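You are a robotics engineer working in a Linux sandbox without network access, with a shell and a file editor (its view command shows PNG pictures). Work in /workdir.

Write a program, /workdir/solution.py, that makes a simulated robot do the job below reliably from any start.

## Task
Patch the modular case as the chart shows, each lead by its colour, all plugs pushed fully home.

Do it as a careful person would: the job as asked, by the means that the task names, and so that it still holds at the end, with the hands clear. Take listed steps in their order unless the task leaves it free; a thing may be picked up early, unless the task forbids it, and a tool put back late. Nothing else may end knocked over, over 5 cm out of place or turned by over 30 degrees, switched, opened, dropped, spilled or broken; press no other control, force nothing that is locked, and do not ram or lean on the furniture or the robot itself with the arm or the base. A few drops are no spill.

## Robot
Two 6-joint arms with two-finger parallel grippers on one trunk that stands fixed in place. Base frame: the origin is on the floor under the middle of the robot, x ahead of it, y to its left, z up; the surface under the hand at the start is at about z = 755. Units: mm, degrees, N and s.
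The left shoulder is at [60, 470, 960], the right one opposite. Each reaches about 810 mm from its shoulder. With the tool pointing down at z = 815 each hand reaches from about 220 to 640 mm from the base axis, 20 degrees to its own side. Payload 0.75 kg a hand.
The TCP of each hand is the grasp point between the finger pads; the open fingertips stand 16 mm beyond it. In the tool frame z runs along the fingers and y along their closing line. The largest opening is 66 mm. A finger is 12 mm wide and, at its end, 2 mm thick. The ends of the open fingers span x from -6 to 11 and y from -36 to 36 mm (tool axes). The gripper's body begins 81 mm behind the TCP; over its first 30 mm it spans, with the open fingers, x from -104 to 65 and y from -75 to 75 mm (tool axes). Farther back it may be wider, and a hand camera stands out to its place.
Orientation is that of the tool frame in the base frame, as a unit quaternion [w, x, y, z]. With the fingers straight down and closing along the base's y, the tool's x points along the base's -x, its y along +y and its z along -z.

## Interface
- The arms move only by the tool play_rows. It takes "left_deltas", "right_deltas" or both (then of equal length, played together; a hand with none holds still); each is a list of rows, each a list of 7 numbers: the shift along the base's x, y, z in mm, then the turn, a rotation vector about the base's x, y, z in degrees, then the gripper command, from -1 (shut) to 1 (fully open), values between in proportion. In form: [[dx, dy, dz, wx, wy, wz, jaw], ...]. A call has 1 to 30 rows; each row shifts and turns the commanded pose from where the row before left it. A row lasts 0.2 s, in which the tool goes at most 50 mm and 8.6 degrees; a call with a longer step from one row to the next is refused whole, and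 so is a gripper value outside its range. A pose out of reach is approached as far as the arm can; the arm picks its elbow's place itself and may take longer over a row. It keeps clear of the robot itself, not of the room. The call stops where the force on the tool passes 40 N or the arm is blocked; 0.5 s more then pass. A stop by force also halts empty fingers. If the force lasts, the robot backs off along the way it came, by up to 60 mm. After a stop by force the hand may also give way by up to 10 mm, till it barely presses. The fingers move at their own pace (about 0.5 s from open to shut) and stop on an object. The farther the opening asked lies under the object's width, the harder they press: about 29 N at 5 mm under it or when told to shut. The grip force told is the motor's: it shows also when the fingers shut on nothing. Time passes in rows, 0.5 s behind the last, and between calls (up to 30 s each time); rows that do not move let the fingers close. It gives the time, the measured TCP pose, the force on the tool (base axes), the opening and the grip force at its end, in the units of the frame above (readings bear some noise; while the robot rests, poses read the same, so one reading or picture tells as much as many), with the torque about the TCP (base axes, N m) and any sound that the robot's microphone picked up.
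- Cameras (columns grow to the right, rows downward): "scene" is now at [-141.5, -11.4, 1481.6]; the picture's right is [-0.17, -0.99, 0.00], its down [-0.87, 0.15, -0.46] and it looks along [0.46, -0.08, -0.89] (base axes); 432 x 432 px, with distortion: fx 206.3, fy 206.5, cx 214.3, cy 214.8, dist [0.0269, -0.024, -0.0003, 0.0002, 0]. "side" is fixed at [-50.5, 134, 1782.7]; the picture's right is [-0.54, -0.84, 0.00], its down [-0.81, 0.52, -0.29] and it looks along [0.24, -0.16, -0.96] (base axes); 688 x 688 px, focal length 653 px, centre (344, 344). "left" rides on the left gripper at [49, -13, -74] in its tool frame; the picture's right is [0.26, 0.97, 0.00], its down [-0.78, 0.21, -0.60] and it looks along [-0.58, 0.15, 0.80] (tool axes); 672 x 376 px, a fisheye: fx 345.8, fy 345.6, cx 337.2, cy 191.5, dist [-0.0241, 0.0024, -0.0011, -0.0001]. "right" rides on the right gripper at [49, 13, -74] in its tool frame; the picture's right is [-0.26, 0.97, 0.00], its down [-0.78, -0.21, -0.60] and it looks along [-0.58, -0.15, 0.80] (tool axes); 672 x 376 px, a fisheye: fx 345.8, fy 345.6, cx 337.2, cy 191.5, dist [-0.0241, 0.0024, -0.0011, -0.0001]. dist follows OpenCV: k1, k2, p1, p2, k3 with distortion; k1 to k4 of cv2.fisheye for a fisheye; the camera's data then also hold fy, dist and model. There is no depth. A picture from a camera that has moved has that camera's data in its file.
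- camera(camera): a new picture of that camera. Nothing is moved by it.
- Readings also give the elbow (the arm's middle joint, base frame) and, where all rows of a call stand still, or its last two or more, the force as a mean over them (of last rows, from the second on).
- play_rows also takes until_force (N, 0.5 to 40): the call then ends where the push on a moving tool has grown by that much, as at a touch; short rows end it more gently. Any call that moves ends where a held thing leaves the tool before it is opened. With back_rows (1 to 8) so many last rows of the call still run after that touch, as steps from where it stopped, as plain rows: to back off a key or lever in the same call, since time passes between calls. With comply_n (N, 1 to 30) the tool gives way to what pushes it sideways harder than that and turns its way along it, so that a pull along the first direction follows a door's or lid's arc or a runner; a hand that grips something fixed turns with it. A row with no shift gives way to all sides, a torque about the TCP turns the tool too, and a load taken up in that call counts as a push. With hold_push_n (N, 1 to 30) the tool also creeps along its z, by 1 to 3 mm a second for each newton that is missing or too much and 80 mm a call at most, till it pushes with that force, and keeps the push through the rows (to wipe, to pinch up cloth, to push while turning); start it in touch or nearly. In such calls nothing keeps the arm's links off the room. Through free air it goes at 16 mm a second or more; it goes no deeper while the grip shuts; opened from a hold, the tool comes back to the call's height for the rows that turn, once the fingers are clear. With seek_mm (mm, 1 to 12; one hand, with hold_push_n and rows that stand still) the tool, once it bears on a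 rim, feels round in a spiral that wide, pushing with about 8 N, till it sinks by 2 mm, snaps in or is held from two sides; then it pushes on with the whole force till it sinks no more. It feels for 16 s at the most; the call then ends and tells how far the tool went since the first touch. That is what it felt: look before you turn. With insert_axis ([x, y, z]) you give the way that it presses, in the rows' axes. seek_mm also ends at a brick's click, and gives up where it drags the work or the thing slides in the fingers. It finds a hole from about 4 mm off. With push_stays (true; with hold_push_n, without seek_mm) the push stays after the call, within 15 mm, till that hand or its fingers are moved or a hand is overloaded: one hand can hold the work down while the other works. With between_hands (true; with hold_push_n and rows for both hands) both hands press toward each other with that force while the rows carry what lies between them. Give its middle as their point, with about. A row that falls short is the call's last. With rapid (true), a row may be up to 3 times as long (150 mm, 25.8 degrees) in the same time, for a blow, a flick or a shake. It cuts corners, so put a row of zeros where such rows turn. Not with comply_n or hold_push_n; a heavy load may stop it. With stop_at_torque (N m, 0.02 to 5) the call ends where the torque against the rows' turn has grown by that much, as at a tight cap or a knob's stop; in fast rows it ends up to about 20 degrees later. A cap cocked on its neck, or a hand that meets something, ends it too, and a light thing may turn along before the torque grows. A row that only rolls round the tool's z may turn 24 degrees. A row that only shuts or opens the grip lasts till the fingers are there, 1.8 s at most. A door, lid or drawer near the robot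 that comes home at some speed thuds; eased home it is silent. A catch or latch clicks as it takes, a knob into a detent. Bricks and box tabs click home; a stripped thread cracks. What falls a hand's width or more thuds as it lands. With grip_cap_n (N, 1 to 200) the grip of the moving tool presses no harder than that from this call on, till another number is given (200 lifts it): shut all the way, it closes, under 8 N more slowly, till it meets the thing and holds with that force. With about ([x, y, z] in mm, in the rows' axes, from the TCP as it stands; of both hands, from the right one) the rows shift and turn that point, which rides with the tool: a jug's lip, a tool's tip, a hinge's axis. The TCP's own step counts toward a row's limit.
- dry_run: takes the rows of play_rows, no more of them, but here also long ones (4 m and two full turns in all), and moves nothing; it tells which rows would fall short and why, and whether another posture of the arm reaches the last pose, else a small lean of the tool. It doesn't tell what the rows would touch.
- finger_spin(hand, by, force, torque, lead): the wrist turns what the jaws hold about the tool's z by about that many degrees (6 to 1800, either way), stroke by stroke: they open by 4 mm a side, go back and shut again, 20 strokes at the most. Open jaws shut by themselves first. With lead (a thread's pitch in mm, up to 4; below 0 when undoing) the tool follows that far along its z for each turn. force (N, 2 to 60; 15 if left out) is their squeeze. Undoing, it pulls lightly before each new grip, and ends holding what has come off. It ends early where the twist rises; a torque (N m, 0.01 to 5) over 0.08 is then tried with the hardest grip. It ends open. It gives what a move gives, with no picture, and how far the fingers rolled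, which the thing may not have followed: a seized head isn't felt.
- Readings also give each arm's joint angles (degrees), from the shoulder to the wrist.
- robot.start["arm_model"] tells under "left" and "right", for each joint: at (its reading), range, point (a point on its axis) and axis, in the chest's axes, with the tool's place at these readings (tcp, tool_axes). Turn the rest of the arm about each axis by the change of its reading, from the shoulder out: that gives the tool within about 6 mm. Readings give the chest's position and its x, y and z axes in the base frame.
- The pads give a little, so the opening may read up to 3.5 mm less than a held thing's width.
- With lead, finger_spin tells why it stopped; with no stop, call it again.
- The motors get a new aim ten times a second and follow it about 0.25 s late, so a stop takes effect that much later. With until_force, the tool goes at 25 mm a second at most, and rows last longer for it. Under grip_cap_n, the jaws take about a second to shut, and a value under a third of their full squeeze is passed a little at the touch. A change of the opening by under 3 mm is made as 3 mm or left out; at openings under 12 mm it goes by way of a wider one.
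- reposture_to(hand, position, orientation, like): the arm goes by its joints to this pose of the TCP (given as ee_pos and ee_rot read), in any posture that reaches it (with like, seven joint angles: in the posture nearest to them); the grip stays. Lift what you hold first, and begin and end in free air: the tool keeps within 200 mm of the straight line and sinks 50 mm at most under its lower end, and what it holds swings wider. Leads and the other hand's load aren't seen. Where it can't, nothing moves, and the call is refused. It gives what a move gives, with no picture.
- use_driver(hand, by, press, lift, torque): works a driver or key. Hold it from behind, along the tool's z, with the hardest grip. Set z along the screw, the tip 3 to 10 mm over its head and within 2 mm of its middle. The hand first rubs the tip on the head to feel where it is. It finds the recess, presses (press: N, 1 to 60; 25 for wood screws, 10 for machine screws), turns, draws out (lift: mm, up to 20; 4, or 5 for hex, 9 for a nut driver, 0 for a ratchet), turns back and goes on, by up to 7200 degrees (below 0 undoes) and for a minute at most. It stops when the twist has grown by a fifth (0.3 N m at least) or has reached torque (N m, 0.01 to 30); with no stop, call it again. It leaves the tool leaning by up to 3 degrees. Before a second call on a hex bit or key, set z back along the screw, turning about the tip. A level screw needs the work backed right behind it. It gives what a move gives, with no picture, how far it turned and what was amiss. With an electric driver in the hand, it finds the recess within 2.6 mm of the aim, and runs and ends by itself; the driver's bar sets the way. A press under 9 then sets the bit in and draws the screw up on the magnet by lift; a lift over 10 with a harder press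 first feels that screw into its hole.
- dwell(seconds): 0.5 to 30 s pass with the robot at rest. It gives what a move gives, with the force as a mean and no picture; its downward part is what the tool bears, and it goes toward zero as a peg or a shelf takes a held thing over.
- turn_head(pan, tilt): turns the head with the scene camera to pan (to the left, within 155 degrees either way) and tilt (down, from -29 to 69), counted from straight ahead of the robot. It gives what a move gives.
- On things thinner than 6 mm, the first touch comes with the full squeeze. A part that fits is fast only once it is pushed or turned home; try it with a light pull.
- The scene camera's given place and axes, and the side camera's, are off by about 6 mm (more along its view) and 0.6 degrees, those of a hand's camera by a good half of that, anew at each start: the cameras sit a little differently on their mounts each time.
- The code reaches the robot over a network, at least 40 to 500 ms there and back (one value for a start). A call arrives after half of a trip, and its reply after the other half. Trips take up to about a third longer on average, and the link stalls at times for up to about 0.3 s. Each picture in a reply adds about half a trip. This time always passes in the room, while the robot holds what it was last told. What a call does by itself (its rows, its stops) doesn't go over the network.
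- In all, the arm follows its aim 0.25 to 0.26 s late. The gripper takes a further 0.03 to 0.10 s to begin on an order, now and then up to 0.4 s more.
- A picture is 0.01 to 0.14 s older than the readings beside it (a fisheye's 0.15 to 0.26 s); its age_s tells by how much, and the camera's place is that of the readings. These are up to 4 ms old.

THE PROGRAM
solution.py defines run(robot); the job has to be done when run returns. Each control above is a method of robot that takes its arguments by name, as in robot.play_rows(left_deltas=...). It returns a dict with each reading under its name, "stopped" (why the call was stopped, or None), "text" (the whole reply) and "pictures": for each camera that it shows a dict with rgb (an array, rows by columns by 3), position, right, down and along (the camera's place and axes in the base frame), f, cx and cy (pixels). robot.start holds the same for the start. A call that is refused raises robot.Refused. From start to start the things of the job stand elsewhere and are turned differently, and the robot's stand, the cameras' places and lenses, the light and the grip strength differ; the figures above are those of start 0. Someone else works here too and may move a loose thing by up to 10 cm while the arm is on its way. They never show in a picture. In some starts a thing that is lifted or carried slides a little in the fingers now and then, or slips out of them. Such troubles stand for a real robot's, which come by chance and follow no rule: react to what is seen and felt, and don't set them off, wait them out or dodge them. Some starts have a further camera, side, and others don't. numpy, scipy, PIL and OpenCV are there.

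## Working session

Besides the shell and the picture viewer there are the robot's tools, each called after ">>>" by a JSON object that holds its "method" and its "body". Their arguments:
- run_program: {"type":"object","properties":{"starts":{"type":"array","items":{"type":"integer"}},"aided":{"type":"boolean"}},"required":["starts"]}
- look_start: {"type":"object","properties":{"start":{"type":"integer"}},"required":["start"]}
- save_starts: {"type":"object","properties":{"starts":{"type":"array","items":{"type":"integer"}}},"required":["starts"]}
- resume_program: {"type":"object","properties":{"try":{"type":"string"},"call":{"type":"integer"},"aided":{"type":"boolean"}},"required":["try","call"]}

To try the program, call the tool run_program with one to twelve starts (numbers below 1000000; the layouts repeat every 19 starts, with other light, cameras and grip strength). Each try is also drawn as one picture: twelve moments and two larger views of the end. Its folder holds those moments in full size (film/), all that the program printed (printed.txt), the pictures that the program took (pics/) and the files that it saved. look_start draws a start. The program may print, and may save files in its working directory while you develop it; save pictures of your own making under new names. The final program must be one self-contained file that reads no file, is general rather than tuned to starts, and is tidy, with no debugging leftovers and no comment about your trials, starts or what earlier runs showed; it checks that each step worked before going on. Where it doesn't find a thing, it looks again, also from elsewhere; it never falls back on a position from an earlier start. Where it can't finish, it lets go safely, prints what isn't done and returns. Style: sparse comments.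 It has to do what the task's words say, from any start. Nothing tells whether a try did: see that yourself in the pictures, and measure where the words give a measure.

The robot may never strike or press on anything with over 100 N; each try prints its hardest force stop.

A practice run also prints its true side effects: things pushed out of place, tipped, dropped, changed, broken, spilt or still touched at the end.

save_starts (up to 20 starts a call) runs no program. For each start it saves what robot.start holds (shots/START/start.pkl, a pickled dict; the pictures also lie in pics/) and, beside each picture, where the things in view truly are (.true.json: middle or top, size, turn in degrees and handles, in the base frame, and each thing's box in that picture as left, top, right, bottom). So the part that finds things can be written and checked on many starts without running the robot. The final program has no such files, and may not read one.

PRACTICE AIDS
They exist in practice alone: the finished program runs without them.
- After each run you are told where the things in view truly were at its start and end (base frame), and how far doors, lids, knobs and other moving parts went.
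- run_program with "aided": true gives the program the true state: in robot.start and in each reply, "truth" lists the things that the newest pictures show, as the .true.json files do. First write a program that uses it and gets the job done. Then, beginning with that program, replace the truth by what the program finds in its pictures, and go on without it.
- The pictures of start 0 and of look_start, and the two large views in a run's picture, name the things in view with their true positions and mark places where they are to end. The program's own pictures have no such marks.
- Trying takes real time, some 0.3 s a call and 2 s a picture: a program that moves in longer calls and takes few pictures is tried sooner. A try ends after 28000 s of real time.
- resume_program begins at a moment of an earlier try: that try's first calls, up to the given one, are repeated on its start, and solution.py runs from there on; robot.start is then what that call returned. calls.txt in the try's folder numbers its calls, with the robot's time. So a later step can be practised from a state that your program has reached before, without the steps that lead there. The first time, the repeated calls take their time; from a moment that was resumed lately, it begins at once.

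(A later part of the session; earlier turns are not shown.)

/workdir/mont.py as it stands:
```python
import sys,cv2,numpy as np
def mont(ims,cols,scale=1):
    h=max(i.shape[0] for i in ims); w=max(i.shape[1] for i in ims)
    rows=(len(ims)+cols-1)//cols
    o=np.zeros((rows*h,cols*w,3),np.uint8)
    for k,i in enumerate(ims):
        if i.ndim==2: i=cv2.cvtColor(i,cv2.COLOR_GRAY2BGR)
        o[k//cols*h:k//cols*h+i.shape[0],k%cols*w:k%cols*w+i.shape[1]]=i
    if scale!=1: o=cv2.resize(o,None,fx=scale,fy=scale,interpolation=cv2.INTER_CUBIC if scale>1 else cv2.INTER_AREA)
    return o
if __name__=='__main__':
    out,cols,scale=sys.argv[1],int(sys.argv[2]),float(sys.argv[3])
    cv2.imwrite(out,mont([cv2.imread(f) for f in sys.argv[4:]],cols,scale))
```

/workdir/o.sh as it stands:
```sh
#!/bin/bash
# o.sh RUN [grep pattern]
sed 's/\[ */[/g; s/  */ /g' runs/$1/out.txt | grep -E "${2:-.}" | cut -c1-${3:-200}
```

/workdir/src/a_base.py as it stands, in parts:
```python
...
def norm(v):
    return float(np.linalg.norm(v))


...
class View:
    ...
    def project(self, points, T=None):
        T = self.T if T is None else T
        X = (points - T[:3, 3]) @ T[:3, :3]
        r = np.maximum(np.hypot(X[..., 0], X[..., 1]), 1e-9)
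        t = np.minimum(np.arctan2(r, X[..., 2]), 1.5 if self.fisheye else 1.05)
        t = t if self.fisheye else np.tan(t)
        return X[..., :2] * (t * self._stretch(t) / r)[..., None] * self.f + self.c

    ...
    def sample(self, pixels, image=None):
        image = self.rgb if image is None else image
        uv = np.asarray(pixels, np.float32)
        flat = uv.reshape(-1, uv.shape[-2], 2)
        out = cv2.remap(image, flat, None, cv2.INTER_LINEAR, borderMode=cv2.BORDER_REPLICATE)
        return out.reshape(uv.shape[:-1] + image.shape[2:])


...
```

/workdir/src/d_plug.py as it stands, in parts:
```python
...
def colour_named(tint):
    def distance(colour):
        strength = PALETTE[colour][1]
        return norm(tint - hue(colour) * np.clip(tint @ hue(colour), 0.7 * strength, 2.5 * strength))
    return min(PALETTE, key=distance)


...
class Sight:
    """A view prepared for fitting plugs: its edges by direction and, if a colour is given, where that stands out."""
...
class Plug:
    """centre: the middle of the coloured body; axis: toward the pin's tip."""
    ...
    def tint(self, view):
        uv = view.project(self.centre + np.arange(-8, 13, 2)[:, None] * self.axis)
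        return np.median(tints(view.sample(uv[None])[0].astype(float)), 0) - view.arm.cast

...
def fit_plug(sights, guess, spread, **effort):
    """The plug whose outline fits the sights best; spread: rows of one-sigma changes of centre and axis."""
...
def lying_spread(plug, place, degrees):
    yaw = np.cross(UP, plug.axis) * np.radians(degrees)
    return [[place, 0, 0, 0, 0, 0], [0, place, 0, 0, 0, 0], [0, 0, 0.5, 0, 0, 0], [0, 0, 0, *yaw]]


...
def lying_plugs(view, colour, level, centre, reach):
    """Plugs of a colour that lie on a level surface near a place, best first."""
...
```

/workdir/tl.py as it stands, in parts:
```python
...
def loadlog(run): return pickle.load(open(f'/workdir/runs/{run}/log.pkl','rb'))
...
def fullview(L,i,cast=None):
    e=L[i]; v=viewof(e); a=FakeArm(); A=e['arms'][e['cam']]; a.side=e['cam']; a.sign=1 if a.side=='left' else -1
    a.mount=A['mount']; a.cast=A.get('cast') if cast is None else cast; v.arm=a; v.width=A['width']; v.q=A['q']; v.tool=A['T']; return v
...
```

```bash
cd /workdir && ./o.sh 015_start0 "push|lower|enter|standing|insert|held|>>|lead" 170
```

```text
#113 t=0 p-1 insert left orange (0, 3) -70 17.567150652677924 True
#115 t=165 p-1 lower 25 [1.3 0.3 26.7] [2.5 -3.7 4.4] [-1. 1. 1. -1. -1. -1.]
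#117 t=166 p0 held l 0.68 n1 slant 26.2 c=[2.4 0.3 10.4] tip=[22.3 0.2 50.8] (alone 0.68 26.2 0.0) w=12.7 | T z=868 err=[3.5 -1.8 -0.4] tilt 0.8/0 dir 0.8
#118 t=167 p0 lower 10 [1.3 1.2 9.2] [0.8 -3. 4.4] [-1. 1. 1. 1. -1. -1.]
#120 t=168 p1 held l 0.67 n2 slant 26.2 c=[2.4 0.3 10.5] tip=[22.3 0.2 50.9] (alone 0.67 26.3 0.0) w=12.7 | T z=852 err=[3.3 -1.7 -0.9] tilt 0.3/1 dir 1.5
#121 t=170 p1 lower 6 [-0.8 0.1 6.5] [0.3 -2.6 4.6] [-1. 1. 1. 1. -1. -1.]
#122 t=170 p1 lower 3 [0.2 -0.2 2.8] [-3.7 9. 2.5] [1. 1. -1. -1. -1. 1.]
#123 t=172 p1 lower -6 [0.2 -0.2 -5.9] [2.3 -2.1 5. ] [1. 1. 1. 1. -1. -1.]
#125 t=173 p2 held l 0.64 n3 slant 26.3 c=[2.4 0.3 10.5] tip=[22.3 0.2 50.8] (alone 0.62 24.3 1.1) w=12.7 | T z=837 err=[3.3 -0.7 -0.8] tilt 0.2/1 dir 2.2
#125 t=173 p2 entered 5.928327952726704
#126 t=174 p2 push 9 2.0 [0.3 -0.1 -11. ] [0. -0.2 0.3] [0.5 0.6 4.2] 
#127 t=175 p2 push 14 2.0 [0.3 0.1 -14. ] [0. -0.1 0.2] [1.9 -4.3 7.7] 
#128 t=176 p2 push 17 2.0 [0.7 -0.2 -16.7] [-0.1 -0.1 0.2] [0.2 -3.9 7.9] 
#129 t=177 p2 push 20 2.0 [0.6 -0.3 -17.8] [-0.1 -0.1 0.2] [1. -2.1 10.2] 
#130 t=178 p2 push 21 5.0 [0.5 -0.2 -19. ] [-0.3 -0.2 0.2] [-0.7 1. 11.4] 
#131 t=179 p2 push 22 8.0 [0.7 -0.3 -20.5] [-0.3 -0.2 0.2] [2.3 -1.4 16.4] 
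#132 t=180 p2 push 23 11.0 [0.9 -0.1 -23.6] [-0.2 -0.1 0.1] [1.6 -2.3 15.1] 
#133 t=181 p2 push 27 11.0 [0.7 0.1 -27.3] [-0. -0.1 0. ] [2.4 -1.9 15.1] 
 >>#134 ['heard: snap']
#134 t=182 p2 push 30 11.0 [0.8 -0.1 -29.9] [-0.3 -0.2 -0.2] [7.5 -10.2 18.2] heard: snap
#135 t=183 p2 push 31 11.0 [0.8 -0.1 -30.2] [-0.3 -0.2 -0. ] [2.5 0.5 16.2] heard: snap
#136 t=184 p2 push 30 0 [0.3 -0.3 -30.3] [-0.2 -0.1 -0. ] [-3.5 8.9 -1. ] heard: snap
#138 t=185 p3 held l 0.54 n1 slant 23.9 c=[3. 0.2 8.7] tip=[21.2 0.2 49.8] (alone 0.54 23.9 0.0) w=12.7 | T z=813 err=[3. 0.1 0.2] tilt 2.4/1 dir 1.2
#142 t=190 p4 standing [0.55 c=[290.1 -31.1 821.5] ax=[0.01, 0.0, -1.0]] | T z=813 err=[3.2 -1.1 -1.5] tilt 0.3/1 dir 1.8 [0.1 -0.5 -30.6]
#144 t=195 p4 insert right orange (0, 7) 90 19.0 True
#146 t=198 p4 lower 25 [-0.3 0.2 27.1] [2.4 0.4 5.7] [1. 1. 1. 1. -1. -1.]
#148 t=200 p5 held r 0.60 n1 slant 27.2 c=[2.7 -0.1 18.5] tip=[23.3 0.3 58.5] (alone 0.60 27.2 0.0) w=12.7 | T z=868 err=[3. 0.2 -1.2] tilt 1.3/1 dir 1.3
#149 t=201 p5 lower 10 [0.8 -0.2 10. ] [1.3 1.2 6.2] [-1. 1. 1. 1. -1. -1.]
#151 t=202 p6 held r 0.59 n2 slant 27.4 c=[2.6 -0.2 18.8] tip=[23.3 0.3 58.7] (alone 0.58 27.3 0.3) w=12.7 | T z=853 err=[2.4 1.2 -2. ] tilt 0.7/0 dir 0.7
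#152 t=203 p6 lower 6 [0.2 -0.3 6.3] [0.4 0.7 6.2] [-1. 1. 1. 1. -1. -1.]
#153 t=204 p6 lower 3 [-0.3 -0.2 3.2] [1.7 -0.2 5.4] [1. 1. 1. 1. -1. -1.]
#154 t=206 p6 lower -6 [-0.1 1.1 -5.2] [2.7 0.4 4.2] [1. 1. 1. 1. -1. -1.]
#156 t=207 p7 held r 0.59 n3 slant 26.8 c=[2.7 -0.1 18.5] tip=[22.9 0.2 58.7] (alone 0.62 26.0 0.4) w=12.7 | T z=837 err=[2.3 1.1 -0.9] tilt 0.9/1 dir 1.7
#156 t=207 p7 entered 5.558256975265522
#157 t=208 p7 push 9 2.0 [-0.4 0.6 -10.4] [0.1 0.2 0.2] [-5.4 -5.5 3.1] 
#158 t=209 p7 push 13 2.0 [-0.1 0.6 -13.3] [-0. -0.1 0.1] [2.1 -1. 9.3] 
#159 t=210 p7 push 16 2.0 [-0.3 1. -16.2] [-0.1 -0. 0.2] [0.9 1.3 9.2] 
#160 t=211 p7 push 19 2.0 [0. 1.1 -18.8] [0. 0.1 0.3] [0.3 0.6 11. ] 
#161 t=212 p7 push 22 2.0 [0.2 1.6 -19.9] [0.1 0. 0.2] [0.2 -1. 13.9] 
#162 t=213 p7 push 23 5.0 [0.1 1.7 -21. ] [0.4 0. 0.2] [1.1 0.2 16.6] 
#163 t=214 p7 push 24 8.0 [-0. 1.6 -23.3] [0.3 -0. -0. ] [3.9 3.3 15.6] 
#164 t=215 p7 push 26 8.0 [0.2 1.4 -23.8] [0.2 -0.2 0.1] [2.1 3.6 17.7] 
#165 t=216 p7 push 27 11.0 [0.2 1.4 -25.4] [0.3 -0.2 -0.1] [1.7 4.5 22.1] 
#166 t=217 p7 push 28 14.0 [0.2 1.1 -27.4] [0.3 -0.3 0.5] [2.7 5.8 24.4] 
#167 t=218 p7 push 30 17.0 [-0.1 1. -30.5] [0.3 -0.1 0.1] [4.4 7.8 24.8] 
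 >>#168 ['heard: snap']
#168 t=219 p7 push 33 17.0 [-0.1 0.8 -32. ] [0.1 0.1 -0.5] [2.3 5.4 24.8] heard: snap
#169 t=220 p7 push 33 20.0 [0.1 0.2 -34.2] [-0. -0.2 0.6] [-2.7 2.9 24. ] heard: snap
#170 t=221 p7 push 34 0 [-0. 0.5 -34.2] [0. 0. 0.1] [7.7 8.7 -11.8] heard: snap
#172 t=222 p8 held r 0.54 n1 slant 31.5 c=[0.5 -0.3 17.2] tip=[24. 0.6 55.6] (alone 0.54 31.5 0.0) w=12.7 | T z=812 err=[2.5 0.3 -2.4] tilt 4.8/1 dir 6.5
#176 t=227 p9 standing [0.58 c=[289.6 -190.4 819.8] ax=[-0.01, -0.03, -1.0]] | T z=812 err=[2.6 -0.6 -2.2] tilt 1.6/1 dir 3.3 [-0.1 -0.9 -31.9]
#193 t=248 p12 held r 0.67 n1 slant 64.7 c=[2.2 0.3 12.5] tip=[42.9 0.2 31.7] (alone 0.67 64.7 0.0) w=12.3 | T z=808 err=[2.2 -0. 0.2] tilt 89.9/90 dir 0.8
#199 t=256 p13 held r 0.62 n1 slant 23.9 c=[1.3 0.3 12.4] tip=[19.5 -0.1 53.5] (alone 0.62 23.9 0.0) w=12.5 | T z=828 err=[2.3 -0.3 0.1] tilt 24.0/24 dir 0.6
#227 t=295 p21 held l 0.68 n1 slant 24.1 c=[2.6 0.2 18.9] tip=[21. 0.5 60. ] (alone 0.68 24.1 0.0) w=12.7 | T z=939 err=[2. 0.4 -1.5] tilt 2.6/2 dir 1.3
#228 t=295 p22 held r 0.65 n2 slant 23.7 c=[1.5 0.3 12.1] tip=[19.5 0. 53.3] (alone 0.68 23.5 0.2) w=12.5 | T z=940 err=[3.5 -0.1 1.8] tilt 2.8/2
#228 t=295 p22 insert right white (1, 3) 80 16.75560541816909 True
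#230 t=300 p22 lower 25 [-2.3 1.8 26.6] [1.5 1.6 4.2] [1. 1. 1. 1. -1. -1.]
#232 t=301 p23 held r 0.62 n3 slant 23.7 c=[1.4 0.3 12.3] tip=[19.5 0.1 53.5] (alone 0.58 24.3 0.5) w=12.5 | T z=868 err=[3.5 -1.9 0.3] tilt 0.2/1 dir 1.6
#233 t=303 p23 lower 10 [1.1 -0.6 9.7] [0.9 2.5 5.5] [-1. 1. 1. 1. -1. -1.]
#235 t=304 p24 held r 0.59 n3 slant 24.4 c=[1.1 0.1 12.8] tip=[19.7 0.1 53.8] (alone 0.54 25.3 0.7) w=12.5 | T z=851 err=[3.4 -1. -0. ] tilt 0.5/1 dir 1.3
#236 t=306 p24 lower 6 [-0.1 -0.9 5.1] [1.7 2.1 4.4] [1. 1. 1. 1. -1. -1.]
#237 t=306 p24 lower 3 [-0.9 -0.4 1.9] [1.7 2.2 4.9] [1. 1. 1. 1. -1. -1.]
#238 t=307 p24 lower 2 [0.2 0.1 0.8] [-4.2 -5.7 2.9] [1. 1. -1. -1. -1. -1.]
#239 t=308 p24 lower -6 [0.1 0.2 -5.4] [-0.3 -0.2 4.3] [-1. 1. 1. 1. -1. -1.]
#241 t=309 p25 held r 0.54 n3 slant 24.0 c=[1. 0.1 12.7] tip=[19.3 0.1 53.8] (alone 0.56 28.5 2.5) w=12.5 | T z=836 err=[3.4 -0.2 0.2] tilt 0.4/1 dir 2.2
#241 t=309 p25 entered 5.264561770869591
#242 t=311 p25 push 8 2.0 [-0.2 -1.2 -9.6] [-0.3 0.2 -0.3] [-6.1 -6.5 2.6] 
#243 t=312 p25 push 13 2.0 [-0.4 -1.2 -12.2] [0.1 0.1 -0.4] [1.4 3.1 8.1] 
#244 t=313 p25 push 15 2.0 [-0.2 -1. -14.5] [-0.2 -0. -0.2] [-6.5 -9. 5.6] 
#245 t=314 p25 push 18 2.0 [0. -1. -16.9] [-0.2 0.1 -0.1] [-6.8 -10.8 6.1] 
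#246 t=315 p25 push 20 2.0 [0.5 0.2 -17.8] [0.2 -0.2 -0.1] [3.1 1.3 11.2] 
#247 t=316 p25 push 21 5.0 [0.5 0.3 -18.1] [0.1 -0.2 0.3] [-6.9 -9.4 11.8] 
#248 t=317 p25 push 21 8.0 [0.5 0.3 -18.8] [0.1 -0.1 -0.2] [3.7 1.6 18.2] 
#249 t=318 p25 push 22 11.0 [0.4 -0.3 -22.4] [0. -0.4 0.1] [3.3 4. 18.3] 
#250 t=319 p25 push 25 11.0 [0.2 -1.1 -24.8] [-0. -0.1 0.1] [-3.6 -3.2 16.5] 
 >>#251 ['heard: snap']
#251 t=320 p25 push 28 11.0 [-0. -1.2 -28.8] [-0.3 0.1 -0.2] [-2. -6.5 16.5] heard: snap
#252 t=321 p25 push 30 11.0 [0.1 -0.9 -29.6] [-0.2 -0. -0.2] [4.3 4.6 21.8] heard: snap
#253 t=322 p25 push 30 0 [0.2 -0.7 -29.7] [-0.1 -0.2 -0. ] [-3. -6.4 5.7] heard: snap
#255 t=323 p26 held r 0.50 n3 slant 23.6 c=[1. 0.1 12.4] tip=[19. 0.2 53.6] (alone 0.51 19.6 2.5) w=12.7 | T z=812 err=[3.4 -1.2 0.1] tilt 0.4/0 dir 0.4
#259 t=328 p27 standing [0.40 c=[332.3 -30.7 821.9] ax=[0.0, -0.01, -1.0]] | T z=812 err=[3.3 -0.8 -0.1] tilt 0.3/0 dir 0.3 [0.1 -0.4 -29.5]
#261 t=333 p27 insert left white (0, 2) -70 20.0 True
#263 t=337 p27 lower 25 [-0.3 -1.9 28.9] [3. -3.5 4.3] [1. 1. 1. 1. -1. -1.]
#265 t=338 p28 held l 0.61 n2 slant 24.2 c=[2.5 0.2 19.1] tip=[20.9 0.5 60.1] (alone 0.55 24.5 0.3) w=12.7 | T z=870 err=[3.2 -0.9 0.2] tilt 0.0/0 dir 0.0
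#266 t=340 p28 lower 10 [-0.7 0.4 9.9] [1.9 -3.2 5.4] [-1. 1. 1. 1. -1. -1.]
#268 t=341 p29 held l 0.58 n3 slant 24.4 c=[2.4 0.2 19.3] tip=[21. 0.6 60.3] (alone 0.54 25.1 0.5) w=12.7 | T z=851 err=[2.7 -0.2 0.2] tilt 0.2/0 dir 0.2
#269 t=342 p29 lower 6 [-0.2 0.7 5.9] [0.9 -3.3 4.6] [-1. 1. 1. 1. -1. 1.]
#270 t=343 p29 lower 3 [0.4 -0.1 2.6] [0.9 -3. 4.6] [-1. 1. 1. 1. -1. -1.]
#271 t=344 p29 lower -6 [0.5 -0.5 -6.8] [1.9 -3.7 5.5] [1. 1. 1. 1. -1. -1.]
#273 t=345 p30 held l 0.54 n1 slant 23.4 c=[2.4 0.2 18.6] tip=[20.3 0.5 59.9] (alone 0.54 23.4 0.0) w=12.7 | T z=835 err=[3.5 -0.7 1.1] tilt 1.2/0 dir 1.2
#273 t=345 p30 entered 6.248320287346928
#274 t=347 p30 push 9 2.0 [0.1 0.3 -10.3] [-0.3 -0.3 0.2] [-4.8 9.9 2. ] 
#275 t=348 p30 push 13 2.0 [-0.2 1.1 -13.9] [0.1 -0.3 0.1] [-4.9 9. 5.5] 
#276 t=349 p30 push 17 2.0 [0.4 0. -16.2] [-0. -0.2 0.1] [-2.1 1.6 8.1] 
#277 t=350 p30 push 19 2.0 [0.7 -0.5 -17.6] [-0.4 -0.4 0. ] [0.8 -5.5 11. ] 
#278 t=351 p30 push 21 5.0 [0.8 -0.5 -18.4] [-0.4 -0.4 0. ] [-2.2 3.3 12.6] 
#279 t=352 p30 push 21 8.0 [0.9 -0.5 -19.1] [-0.4 -0.2 0. ] [-0.5 -0.4 18.1] 
#280 t=353 p30 push 22 11.0 [0.2 1.3 -25.6] [0.2 -0.2 0.3] [4.5 -6.8 15.5] 
 >>#281 ['heard: snap']
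#281 t=354 p30 push 29 11.0 [0.8 0.2 -30.3] [-0.2 -0.2 0.3] [0.9 -2.1 20.6] heard: snap
#282 t=355 p30 push 31 11.0 [0.9 0.1 -30.5] [-0.3 -0.2 0.4] [1.2 -4.8 22.4] heard: snap
#283 t=356 p30 push 31 0 [0.5 -0.2 -30.6] [-0.3 -0.1 0.2] [-3.9 6.6 4.2] heard: snap
#285 t=357 p31 held l 0.55 n1 slant 25.7 c=[1.5 0.3 19.5] tip=[21.1 0.3 60.1] (alone 0.55 25.7 0.0) w=12.7 | T z=812 err=[3.8 -1.2 -0.7] tilt 2.0/0 dir 2.0
#289 t=362 p32 standing [0.29 c=[290.1 8.7 821.8] ax=[-0.0, 0.04, -1.0]] | T z=812 err=[3.1 -0.9 -0.2] tilt 2.3/0 dir 2.3 [-0.2 1. -30.5]
```

```bash
cd /workdir && cat sh.py && python3 - <<'E'
from tl import *
L=loadlog('015_start0')
print([t for t in L[-1]['truth'] if 'orange modular plug' in t['name']])
L=loadlog('013_start12')
for i,e in enumerate(L): print(i,e['cam'],e['name'],e['call'],e['arms'][e['cam']]['T'][:3,3],e['arms'][e['cam']]['q'].round())
L=loadlog('013_start7')
for i,e in enumerate(L): print(i,e['cam'],e['name'],e['call'],e['arms'][e['cam']]['T'][:3,3],e['arms'][e['cam']]['q'].round())
E
python3 sh.py 013_start12 "[9,20,21,22,23,24]" 2 1; cat src/b_panel.py
```

```text
from tl import *
L=loadlog(sys.argv[1])
idx=eval(sys.argv[2]); cols=int(sys.argv[3]) if len(sys.argv)>3 else 3; sc=float(sys.argv[4]) if len(sys.argv)>4 else 1
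ims=[]
for i in idx:
    if i>=len(L): continue
    e=L[i]; v=viewof(e); im=v.rgb[...,::-1].copy()
    for pts in e.get('draw',[]):
        for p in v.project(pts,e['T0'] if e.get('raw') else None): cv2.circle(im,tuple(int(round(x*16)) for x in p),12,(0,255,0),-1,cv2.LINE_AA,4)
    if 'plug' in e: v.T=e['T0']; drawplug(im,v,Plug(*e['plug']))
    if e['cam'] in('left','right'): im=cv2.rotate(im,cv2.ROTATE_180)
    else: im=cv2.resize(im,(376,376),interpolation=cv2.INTER_AREA) if len(sys.argv)<=5 else im
    cv2.putText(im,f"{i} {e['cam']} {e['name'].split('/')[-1]}",(5,18),0,.6,(0,255,255),2); ims.append(im)
cv2.imwrite('v/a.png',mont(ims,cols,sc)); print(len(L))
[{'name': 'orange modular plug', 'centre': [287.0, -190.0, 812.0], 'size': [14.0, 14.0, 70.0], 'yaw': -7.0, 'tilt': 0, 'foot_top_z': [777.0, 847.0]}, {'name': 'orange modular plug', 'centre': [287.0, -30.0, 813.0], 'size': [14.0, 14.0, 70.0], 'yaw': 103.0, 'tilt': 0, 'foot_top_z': [778.0, 848.0]}]
0 left main/prepare/calibrate 6 [375.   41.7 935.4] [52. 43. 48.  3. 94. 52.]
1 left main/prepare/calibrate 9 [418.72 116.79 912.4 ] [40. 45. 50. 16. 99. 43.]
2 left main/prepare/calibrate 12 [312.44  77.87 935.12] [ 63.  20.  89. -12.  65.  70.]
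3 left main/prepare/calibrate 15 [360.24 171.44 926.92] [ 37.   5. 115.  28.  39. -48.]
4 left main/prepare/calibrate 18 [402.68  48.66 899.46] [ 51.  42.  55.   2.  81. -28.]
5 left main/prepare/calibrate 21 [404.12 113.21 904.69] [ 50.  45.  51.  -8.  99. -29.]
6 left main/prepare/calibrate 24 [394.81  88.22 906.77] [49. 43. 53.  2. 94.  6.]
7 left main/prepare/calibrate 27 [415.24 106.2  892.34] [37. 38. 68. 25. 79. 80.]
8 left main/prepare/calibrate 30 [404.16 120.07 891.06] [ 39.  22.  95.  26.  48. 116.]
9 left main/prepare/survey 33 [447.53 328.12 938.69] [  8.  11. 103.  31.  63.  87.]
10 right main/prepare/calibrate 37 [365.4 -41.5 940.1] [53. 41. 51.  3. 93. 53.]
11 right main/prepare/calibrate 40 [405.85 -91.47 914.01] [ 40.  47.  46.  17. 103.  47.]
12 right main/prepare/calibrate 43 [306.14 -47.31 933.93] [ 64.  24.  81. -12.  70.  73.]
13 right main/prepare/calibrate 46 [ 352.91 -145.01  929.59] [ 40.   6. 112.  26.  41. -38.]
14 right main/prepare/calibrate 49 [394.73 -37.7  900.72] [ 51.  43.  54.   3.  84. -24.]
15 right main/prepare/calibrate 52 [405.38 -98.32 902.2 ] [ 49.  49.  44.  -6. 105. -25.]
16 right main/prepare/calibrate 55 [389.84 -78.83 909.77] [48. 44. 51.  4. 98. 10.]
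17 right main/prepare/calibrate 58 [409.17 -77.91 890.1 ] [38. 41. 63. 26. 82. 86.]
18 right main/prepare/calibrate 61 [398.66 -90.72 892.02] [ 40.  25.  91.  25.  51. 124.]
19 right main/prepare/survey 64 [ 450.9  -294.28  937.69] [ 11.  13. 101.  32.  65.  95.]
20 left patch/advance/fetch 69 [548.9  284.67 831.66] [11. 39. 79. 31. 59. 88.]
21 left patch/advance/fetch 72 [546.34 276.18 797.24] [12. 42. 81. 32. 54. 87.]
22 left advance/fetch/survey 81 [444.66 322.38 927.93] [  9.  12. 103.  29.  62.  89.]
23 left patch/advance/fetch 86 [544.07 278.48 831.56] [12. 38. 81. 31. 57. 89.]
24 left patch/advance/fetch 90 [547.27 279.7  795.08] [12. 43. 81. 32. 54. 87.]
25 left advance/fetch/survey 99 [442.78 320.8  927.63] [  9.  12. 104.  29.  62.  89.]
26 left patch/advance/fetch 104 [547.24 276.91 833.14] [12. 39. 79. 31. 58. 90.]
27 left patch/advance/fetch 107 [546.28 277.64 794.05] [12. 42. 81. 33. 53. 86.]
28 left advance/fetch/survey 116 [444.78 323.7  926.76] [  9.  13. 103.  29.  62.  89.]
29 left patch/advance/fetch 121 [547.32 280.14 833.05] [12. 39. 80. 31. 58. 89.]
30 left patch/advance/fetch 124 [546.49 277.93 792.17] [12. 43. 81. 33. 53. 86.]
0 right main/prepare/calibrate 6 [ 269.1 -203.5  943.4] [ 50.   3. 109.   4.  72.  48.]
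1 right main/prepare/calibrate 9 [ 314.71 -292.09  910.63] [ 28.   9. 110.  13.  78.  28.]
2 right main/prepare/calibrate 12 [ 219.   -271.03  940.39] [ 62. -20. 136. -14.  58.  74.]
3 right main/prepare/calibrate 15 [ 265.39 -367.09  924.82] [  4. -27. 148.  36.  52. -81.]
4 right main/prepare/calibrate 18 [ 306.18 -246.02  897.  ] [ 42.   4. 118.   3.  59. -35.]
5 right main/prepare/calibrate 21 [ 310.23 -267.23  901.92] [ 45.  11. 109.  -9.  77. -27.]
6 right main/prepare/calibrate 24 [ 299.35 -284.9   915.87] [ 38.   3. 116.   1.  71.  -2.]
7 right main/prepare/calibrate 27 [ 318.93 -304.46  888.34] [ 18.   7. 119.  26.  67.  56.]
8 right main/prepare/calibrate 30 [ 311.01 -316.12  892.26] [ 15.  -6. 136.  35.  47.  88.]
9 right main/prepare/survey 33 [ 353.8  -524.04  929.85] [-26.   1. 118.  26.  74.  59.]
10 left main/prepare/calibrate 37 [316.4  26.9 900.4] [54. 46. 51. 15. 96. 54.]
11 left main/prepare/calibrate 40 [220.7 -53.7 939. ] [ 79.  39.  55. -16.  83.  79.]
12 left main/prepare/calibrate 43 [265.4 -56.2 918.2] [68. 28. 81.  3. 44. -4.]
13 left main/prepare/calibrate 46 [305.7 -24.4 909.9] [ 63.  44.  50.   1.  85. -17.]
14 left main/prepare/calibrate 49 [299.7  17.6 910.4] [61. 44. 52.  2. 95. 16.]
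15 left main/prepare/calibrate 52 [320.3 -42.9 891.8] [56. 48. 50. 23. 80. 98.]
16 left main/prepare/calibrate 55 [ 312.4 -113.2  889.2] [ 64.  48.  50.  10.  60. 150.]
31


# The case's frame: origin mid-panel between the jack rows, x to the back, y to the left.
JACKS = {(row, col): np.array([42.0 * row - 21, 140 - 40.0 * col, 0]) for row in (0, 1) for col in range(8)}
PANEL_X, PANEL_Y, CASE_HEIGHT = (-45.0, 77.0), 175.0, 51.0


def ring_template(step):
    n = int(round(10 / step))
    r = np.hypot(*np.mgrid[-n:n + 1, -n:n + 1]) * step
    shade = np.interp(r, [3.0, 3.9, 4.8, 7.3, 8.3], [0.05, 0.5, 0.2, 0.2, 1.0])
    return cv2.GaussianBlur(shade.astype(np.float32), (0, 0), 0.5 / step)


def grey(rgb):
    return cv2.cvtColor(rgb, cv2.COLOR_RGB2GRAY).astype(np.float32)


def find_rings(view, sheet, floor):
    rgb, seen = sheet.render(view)
    ring = ring_template(sheet.step)
    half = len(ring) // 2
    score = cv2.matchTemplate(grey(rgb), ring, cv2.TM_CCOEFF_NORMED)
    score *= cv2.erode(seen.astype(np.uint8), np.ones_like(ring, np.uint8))[half:-half, half:-half]
    found = peaks(score, floor, half, 60)
    return sheet.world(found[:, :2] + half), found[:, 2]


def band(image, fine, coarse):
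    return cv2.GaussianBlur(image, (0, 0), fine) - cv2.GaussianBlur(image, (0, 0), coarse)


def find_case(view, height):
    """The case's frame from a far view (a bright panel with two rows of dark jacks), and the fit's score."""
    step = 2.0
    model = Sheet(np.eye(4), (-64, 60), (-184, 184), step)
    xy = model.world(np.stack(np.indices(model.shape), -1))[..., :2]
    drawn = (xy[..., 0] > PANEL_X[0]) & (np.abs(xy[..., 1]) < 160)
    for jack in JACKS.values():
        drawn &= np.linalg.norm(xy - jack[:2], axis=-1) > 7.8
    drawn = band(drawn.astype(np.float32), 1.5, 8)
    image = np.log(grey(view.rgb) + 30)
    best = (0.0, None)
    for yaw in np.arange(-30, 30.1, 1.5):
        sheet = Sheet(pose(turn(UP * yaw), [0, 0, height]), (50, 850), (-750, 750), step)
        score = cv2.matchTemplate(band(sheet.render(view, image)[0], 0.7, 8), drawn, cv2.TM_CCOEFF_NORMED)
        for r, c, s in peaks(score, best[0], 9, 1):
            best = (s, pose(sheet.T[:3, :3], sheet.world(model.cell([0, 0]) + [r, c])))
    return best


def tints(rgb):
    r, g, b = np.moveaxis(np.log(rgb + 20.0), -1, 0)
    return np.stack([r - g, (r + g) / 2 - b], -1)


class Panel:
    """The case's front panel, used as a target from which cameras take their true pose."""

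    def __init__(self, T, far_view):
        self.T = T
        self.coarse = self._sheet((-43, 75), (-280, 280), 4.0).render(far_view)[0]
        self.patches = []

    def _sheet(self, *extent):
        return Sheet(self.T, *extent)

    @property
    def sheet(self):
        return self._sheet((-85, 115), (-210, 210), 0.5)

    def jack(self, key):
        return apply(self.T, JACKS[key])

    def _fit_rings(self, view, pixels, jacks, limits, around=None):
        for reach, limit in limits:
            rays = view.rays(pixels)
            rings = view.eye + rays * ((self.T[2, 3] - view.eye[2]) / rays[:, 2:])
            d = np.linalg.norm(jacks[:, None] - rings, axis=2)
            hit = (d.min(1) < limit) & (np.linalg.norm(jacks - (jacks if around is None else around), axis=1) < reach)
            if hit.sum() < 3:
                return 0
            miss = fit_view(view, jacks[hit], pixels[d.argmin(1)[hit]])
        return int((miss < 1.2).sum())

    def _likeness(self, view):
        rgb, seen = self._sheet((-43, 75), (-280, 280), 4.0).render(view, cv2.blur(view.rgb, (5, 5)))
        lit = seen & (grey(rgb) > 0.6 * np.percentile(grey(rgb), 90))
        if lit.sum() < 100:
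            return -1.0
        near, far = (t - t.mean(0) for t in (tints(rgb)[lit], tints(self.coarse)[lit]))
        bright = grey(self.coarse) > 0.6 * np.percentile(grey(self.coarse), 90)
        return float(unit(near.ravel()) @ unit(far.ravel()) * bright[lit].mean())

    def register(self, view):
        """Corrects a roughly known view by the jack rings, telling the columns apart by their colours."""
        prior = view.T
        rings = find_rings(view, self._sheet((-110, 130), (-260, 260), 1.0), 0.6)[0]
        pixels = view.project(rings)
        lattice = apply(self.T, [JACKS[row, 0] - [0, 40 * col, 0] for row in (0, 1) for col in range(-7, 15)])
        best = (6, None)
        for ring, key in itertools.product(rings[:6], ((0, 4), (1, 4))):
            view.T = view.expected = shifted(prior, self.jack(key) - ring)
            count = self._fit_rings(view, pixels, lattice, ((60, 9), (130, 7), (400, 5), (400, 2.5)), self.jack(key))
            if count > best[0]:
                best = (count, view.T)
            if best[0] >= 11:
                break
        scores = []
        for columns in range(-4, 5) if best[1] is not None else ():
            view.T = shifted(best[1], self.T[:3, 1] * 40 * columns)
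            scores.append((self._likeness(view), columns, view.T))
        scores.sort(reverse=True)
        if scores and scores[0][0] > max(0.4, scores[1][0] + 0.15):
            view.T = view.expected = scores[0][2]
            pixels = view.project(find_rings(view, self.sheet, 0.55)[0])
            count = self._fit_rings(view, pixels, apply(self.T, list(JACKS.values())), ((1, 3), (1, 2)))
            if count >= 7:
                return count
        view.T = view.expected = prior
        return 0

    def cast(self, views):
        """The panel's mean tint in these views, glare and print left out."""
        points = apply(self.T, [[x, JACKS[0, col][1], 0] for x in (0, 42, -40) for col in range(8)])
        pixels = [view.project(points) for view in views]
        rgb = np.array([view.sample(uv[None])[0] * view.inside(uv)[:, None] for view, uv in zip(views, pixels)], float)
        rgb = rgb.reshape(-1, 8, 3)
        plain = (rgb.max(2) < 245) & (rgb.min(2) > 80)
        return np.mean([np.median(tints(rgb[plain[:, col], col]), 0) for col in range(8) if plain[:, col].any()], 0)

    def learn(self, views):
        """Keeps, of each jack, label and title, the crispest look that two views agree on."""
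        images = [(grey(rgb), seen) for rgb, seen in (self.sheet.render(v) for v in views)]
        spots = [(p[:2], (10, 10)) for p in JACKS.values()]
        spots += [(p[:2] - [15.5, dy], (6.5, 11)) for p in JACKS.values() for dy in (-8.5, 8.5)]
        spots += [(np.array([70.0, JACKS[0, col][1]]), (7, 16)) for col in range(8)]
        self.patches = []
        for xy, size in spots:
            (r, c), (dr, dc) = np.round(self.sheet.cell(xy)).astype(int), np.divide(size, 0.5).astype(int)
            box = np.s_[r - dr:r + dr + 1, c - dc:c + dc + 1]
            cuts = [im[box] for im, seen in images if seen[box].all() and np.median(im[box]) > 60]
            pairs = [(cv2.matchTemplate(a, b, cv2.TM_CCOEFF_NORMED)[0, 0], a, b)
                     for a, b in itertools.combinations(cuts, 2)]
            pairs = [(s * min(a.std(), b.std()) ** 0.3, (a + b) / 2) for s, a, b in pairs if s > 0.75]
            if pairs:
                self.patches.append(((r, c), max(pairs, key=lambda e: e[0])[1]))
        return len(self.patches)

    def _matches(self, view, reach, most):
        rgb, seen = self.sheet.render(view)
        image, found = grey(rgb) * seen, []
        n = int(reach / self.sheet.step)
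        for index, ((r, c), patch) in enumerate(self.patches):
            dr, dc = np.array(patch.shape) // 2
            r0, c0 = max(r - dr - n, 0), max(c - dc - n, 0)
            score = cv2.matchTemplate(image[r0:r + dr + n + 1, c0:c + dc + n + 1], patch, cv2.TM_CCOEFF_NORMED)
            found += [(index, r, c, r0 + dr + pr, c0 + dc + pc, s) for pr, pc, s in peaks(score, 0.62, 9, most)]
        return np.array(found).reshape(-1, 6)

    def _refit(self, view, found):
        return fit_view(view, self.sheet.world(found[:, 1:3]), view.project(self.sheet.world(found[:, 3:5])))

    def locate(self, view, reach=28):
        """Corrects the view's pose by the panel; gives the number of patches that agree (0: not found)."""
        prior = view.T
        found = self._matches(view, reach, 3)
        if len(found) >= 6:
            shift = found[:, 3:5] - found[:, 1:3]
            apart = np.linalg.norm(found[:, None, 1:3] - found[:, 1:3], axis=2)
            differ = np.linalg.norm(shift[:, None] - shift, axis=2) / (4 + 0.08 * apart)
            votes = np.maximum(1 - differ ** 2, 0) * (found[:, 5] - 0.5)
            found = found[differ[votes.sum(1).argmax()] < 1]
            for reach in (5, 2):
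                if len(found) < 6:
                    break
                self._refit(view, found)
                found = self._matches(view, reach, 1)
            else:
                if len(found) >= 6:
                    agree = self._refit(view, found) < 1.5
                    if agree.sum() >= 7 and np.ptp(found[agree, 1]) > 25 and np.ptp(found[agree, 2]) > 100:
                        return int(agree.sum())
        view.T = prior
        return 0
```

View /workdir/v/a.png

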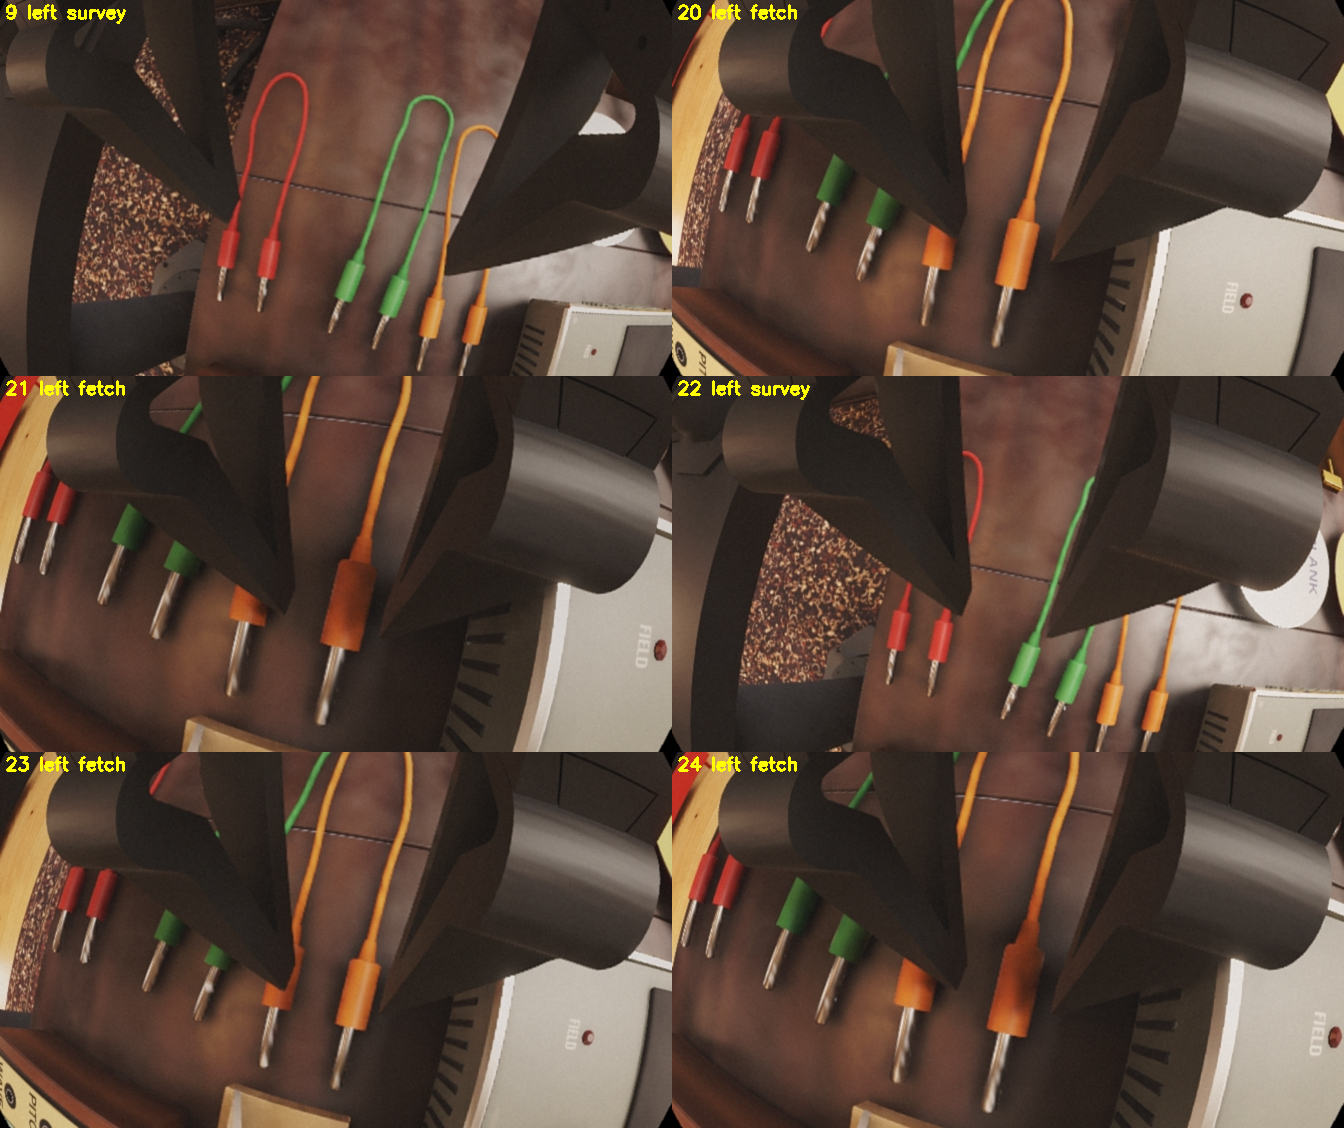

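```bash
cd /workdir && cat > t24.py <<'E'
from tl import *
L=loadlog('013_start12')
for i in (9,20,21,23,24):
    v=fullview(L,i,cast=L[25]['arms']['left']['cast']); p=Plug([547,276.5,763.9],[0,-1,0])
    s=Sight(v,'orange'); q=fit_plug([s],p,lying_spread(p,2.5,7),first=800,size=100,seeds=2,rounds=7); t=q.tint(v)
    uv=v.project(q.centre+np.arange(-8,13,4)[:,None]*q.axis)
    print(i,q.score,q.centre,np.degrees(np.arctan2(t[1],t[0])),norm(t),colour_named(t),v.arm.cast,np.median(v.sample(uv[None])[0],0))
v=fullview(L,9,cast=L[25]['arms']['left']['cast'])
for c in ('red','green'):
  for q in lying_plugs(v,c,756.9,np.array([400,290,0]),150):
    t=q.tint(v);uv=v.project(q.centre+np.arange(-8,13,4)[:,None]*q.axis); print(c,np.degrees(np.arctan2(t[1],t[0])),norm(t),np.median(v.sample(uv[None])[0],0))
E
python3 t24.py; python3 sh.py 013_start7 "[10,11,12,13,14,15,16,0]" 2 0.9
```

```text
9 0.513003953842925 [549.54 276.51 764.02] 67.10487887253547 0.7093984444264926 orange [0.12 0.25] [204.  131.5  55. ]
20 0.5889767709776397 [548.14 270.33 763.58] 62.99937415953047 0.5679797546993336 orange [0.12 0.25] [217.5 141.5  71.5]
21 0.5793900343097538 [548.06 270.56 762.89] 40.83222424431854 0.7323338057781467 red [0.12 0.25] [111.   45.5  25. ]
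23 0.5884953753383687 [548.22 270.22 763.6 ] 62.85466408803047 0.5231434886295508 orange [0.12 0.25] [203.  136.5  72.5]
24 0.5880495849791836 [548.26 270.75 763.12] 42.51458392381304 0.7188124274313685 red [0.12 0.25] [135.   55.5  29.5]
red 21.674479612446756 0.7256631117038406 [188.   75.   64.5]
red 20.224313616949104 0.6297106127146781 [199.5  88.5  76.5]
green 173.41458456275686 0.41523993737148857 [122.  169.  102.5]
green 172.1512979660486 0.4379560230119676 [117. 169.  98.]
17
```

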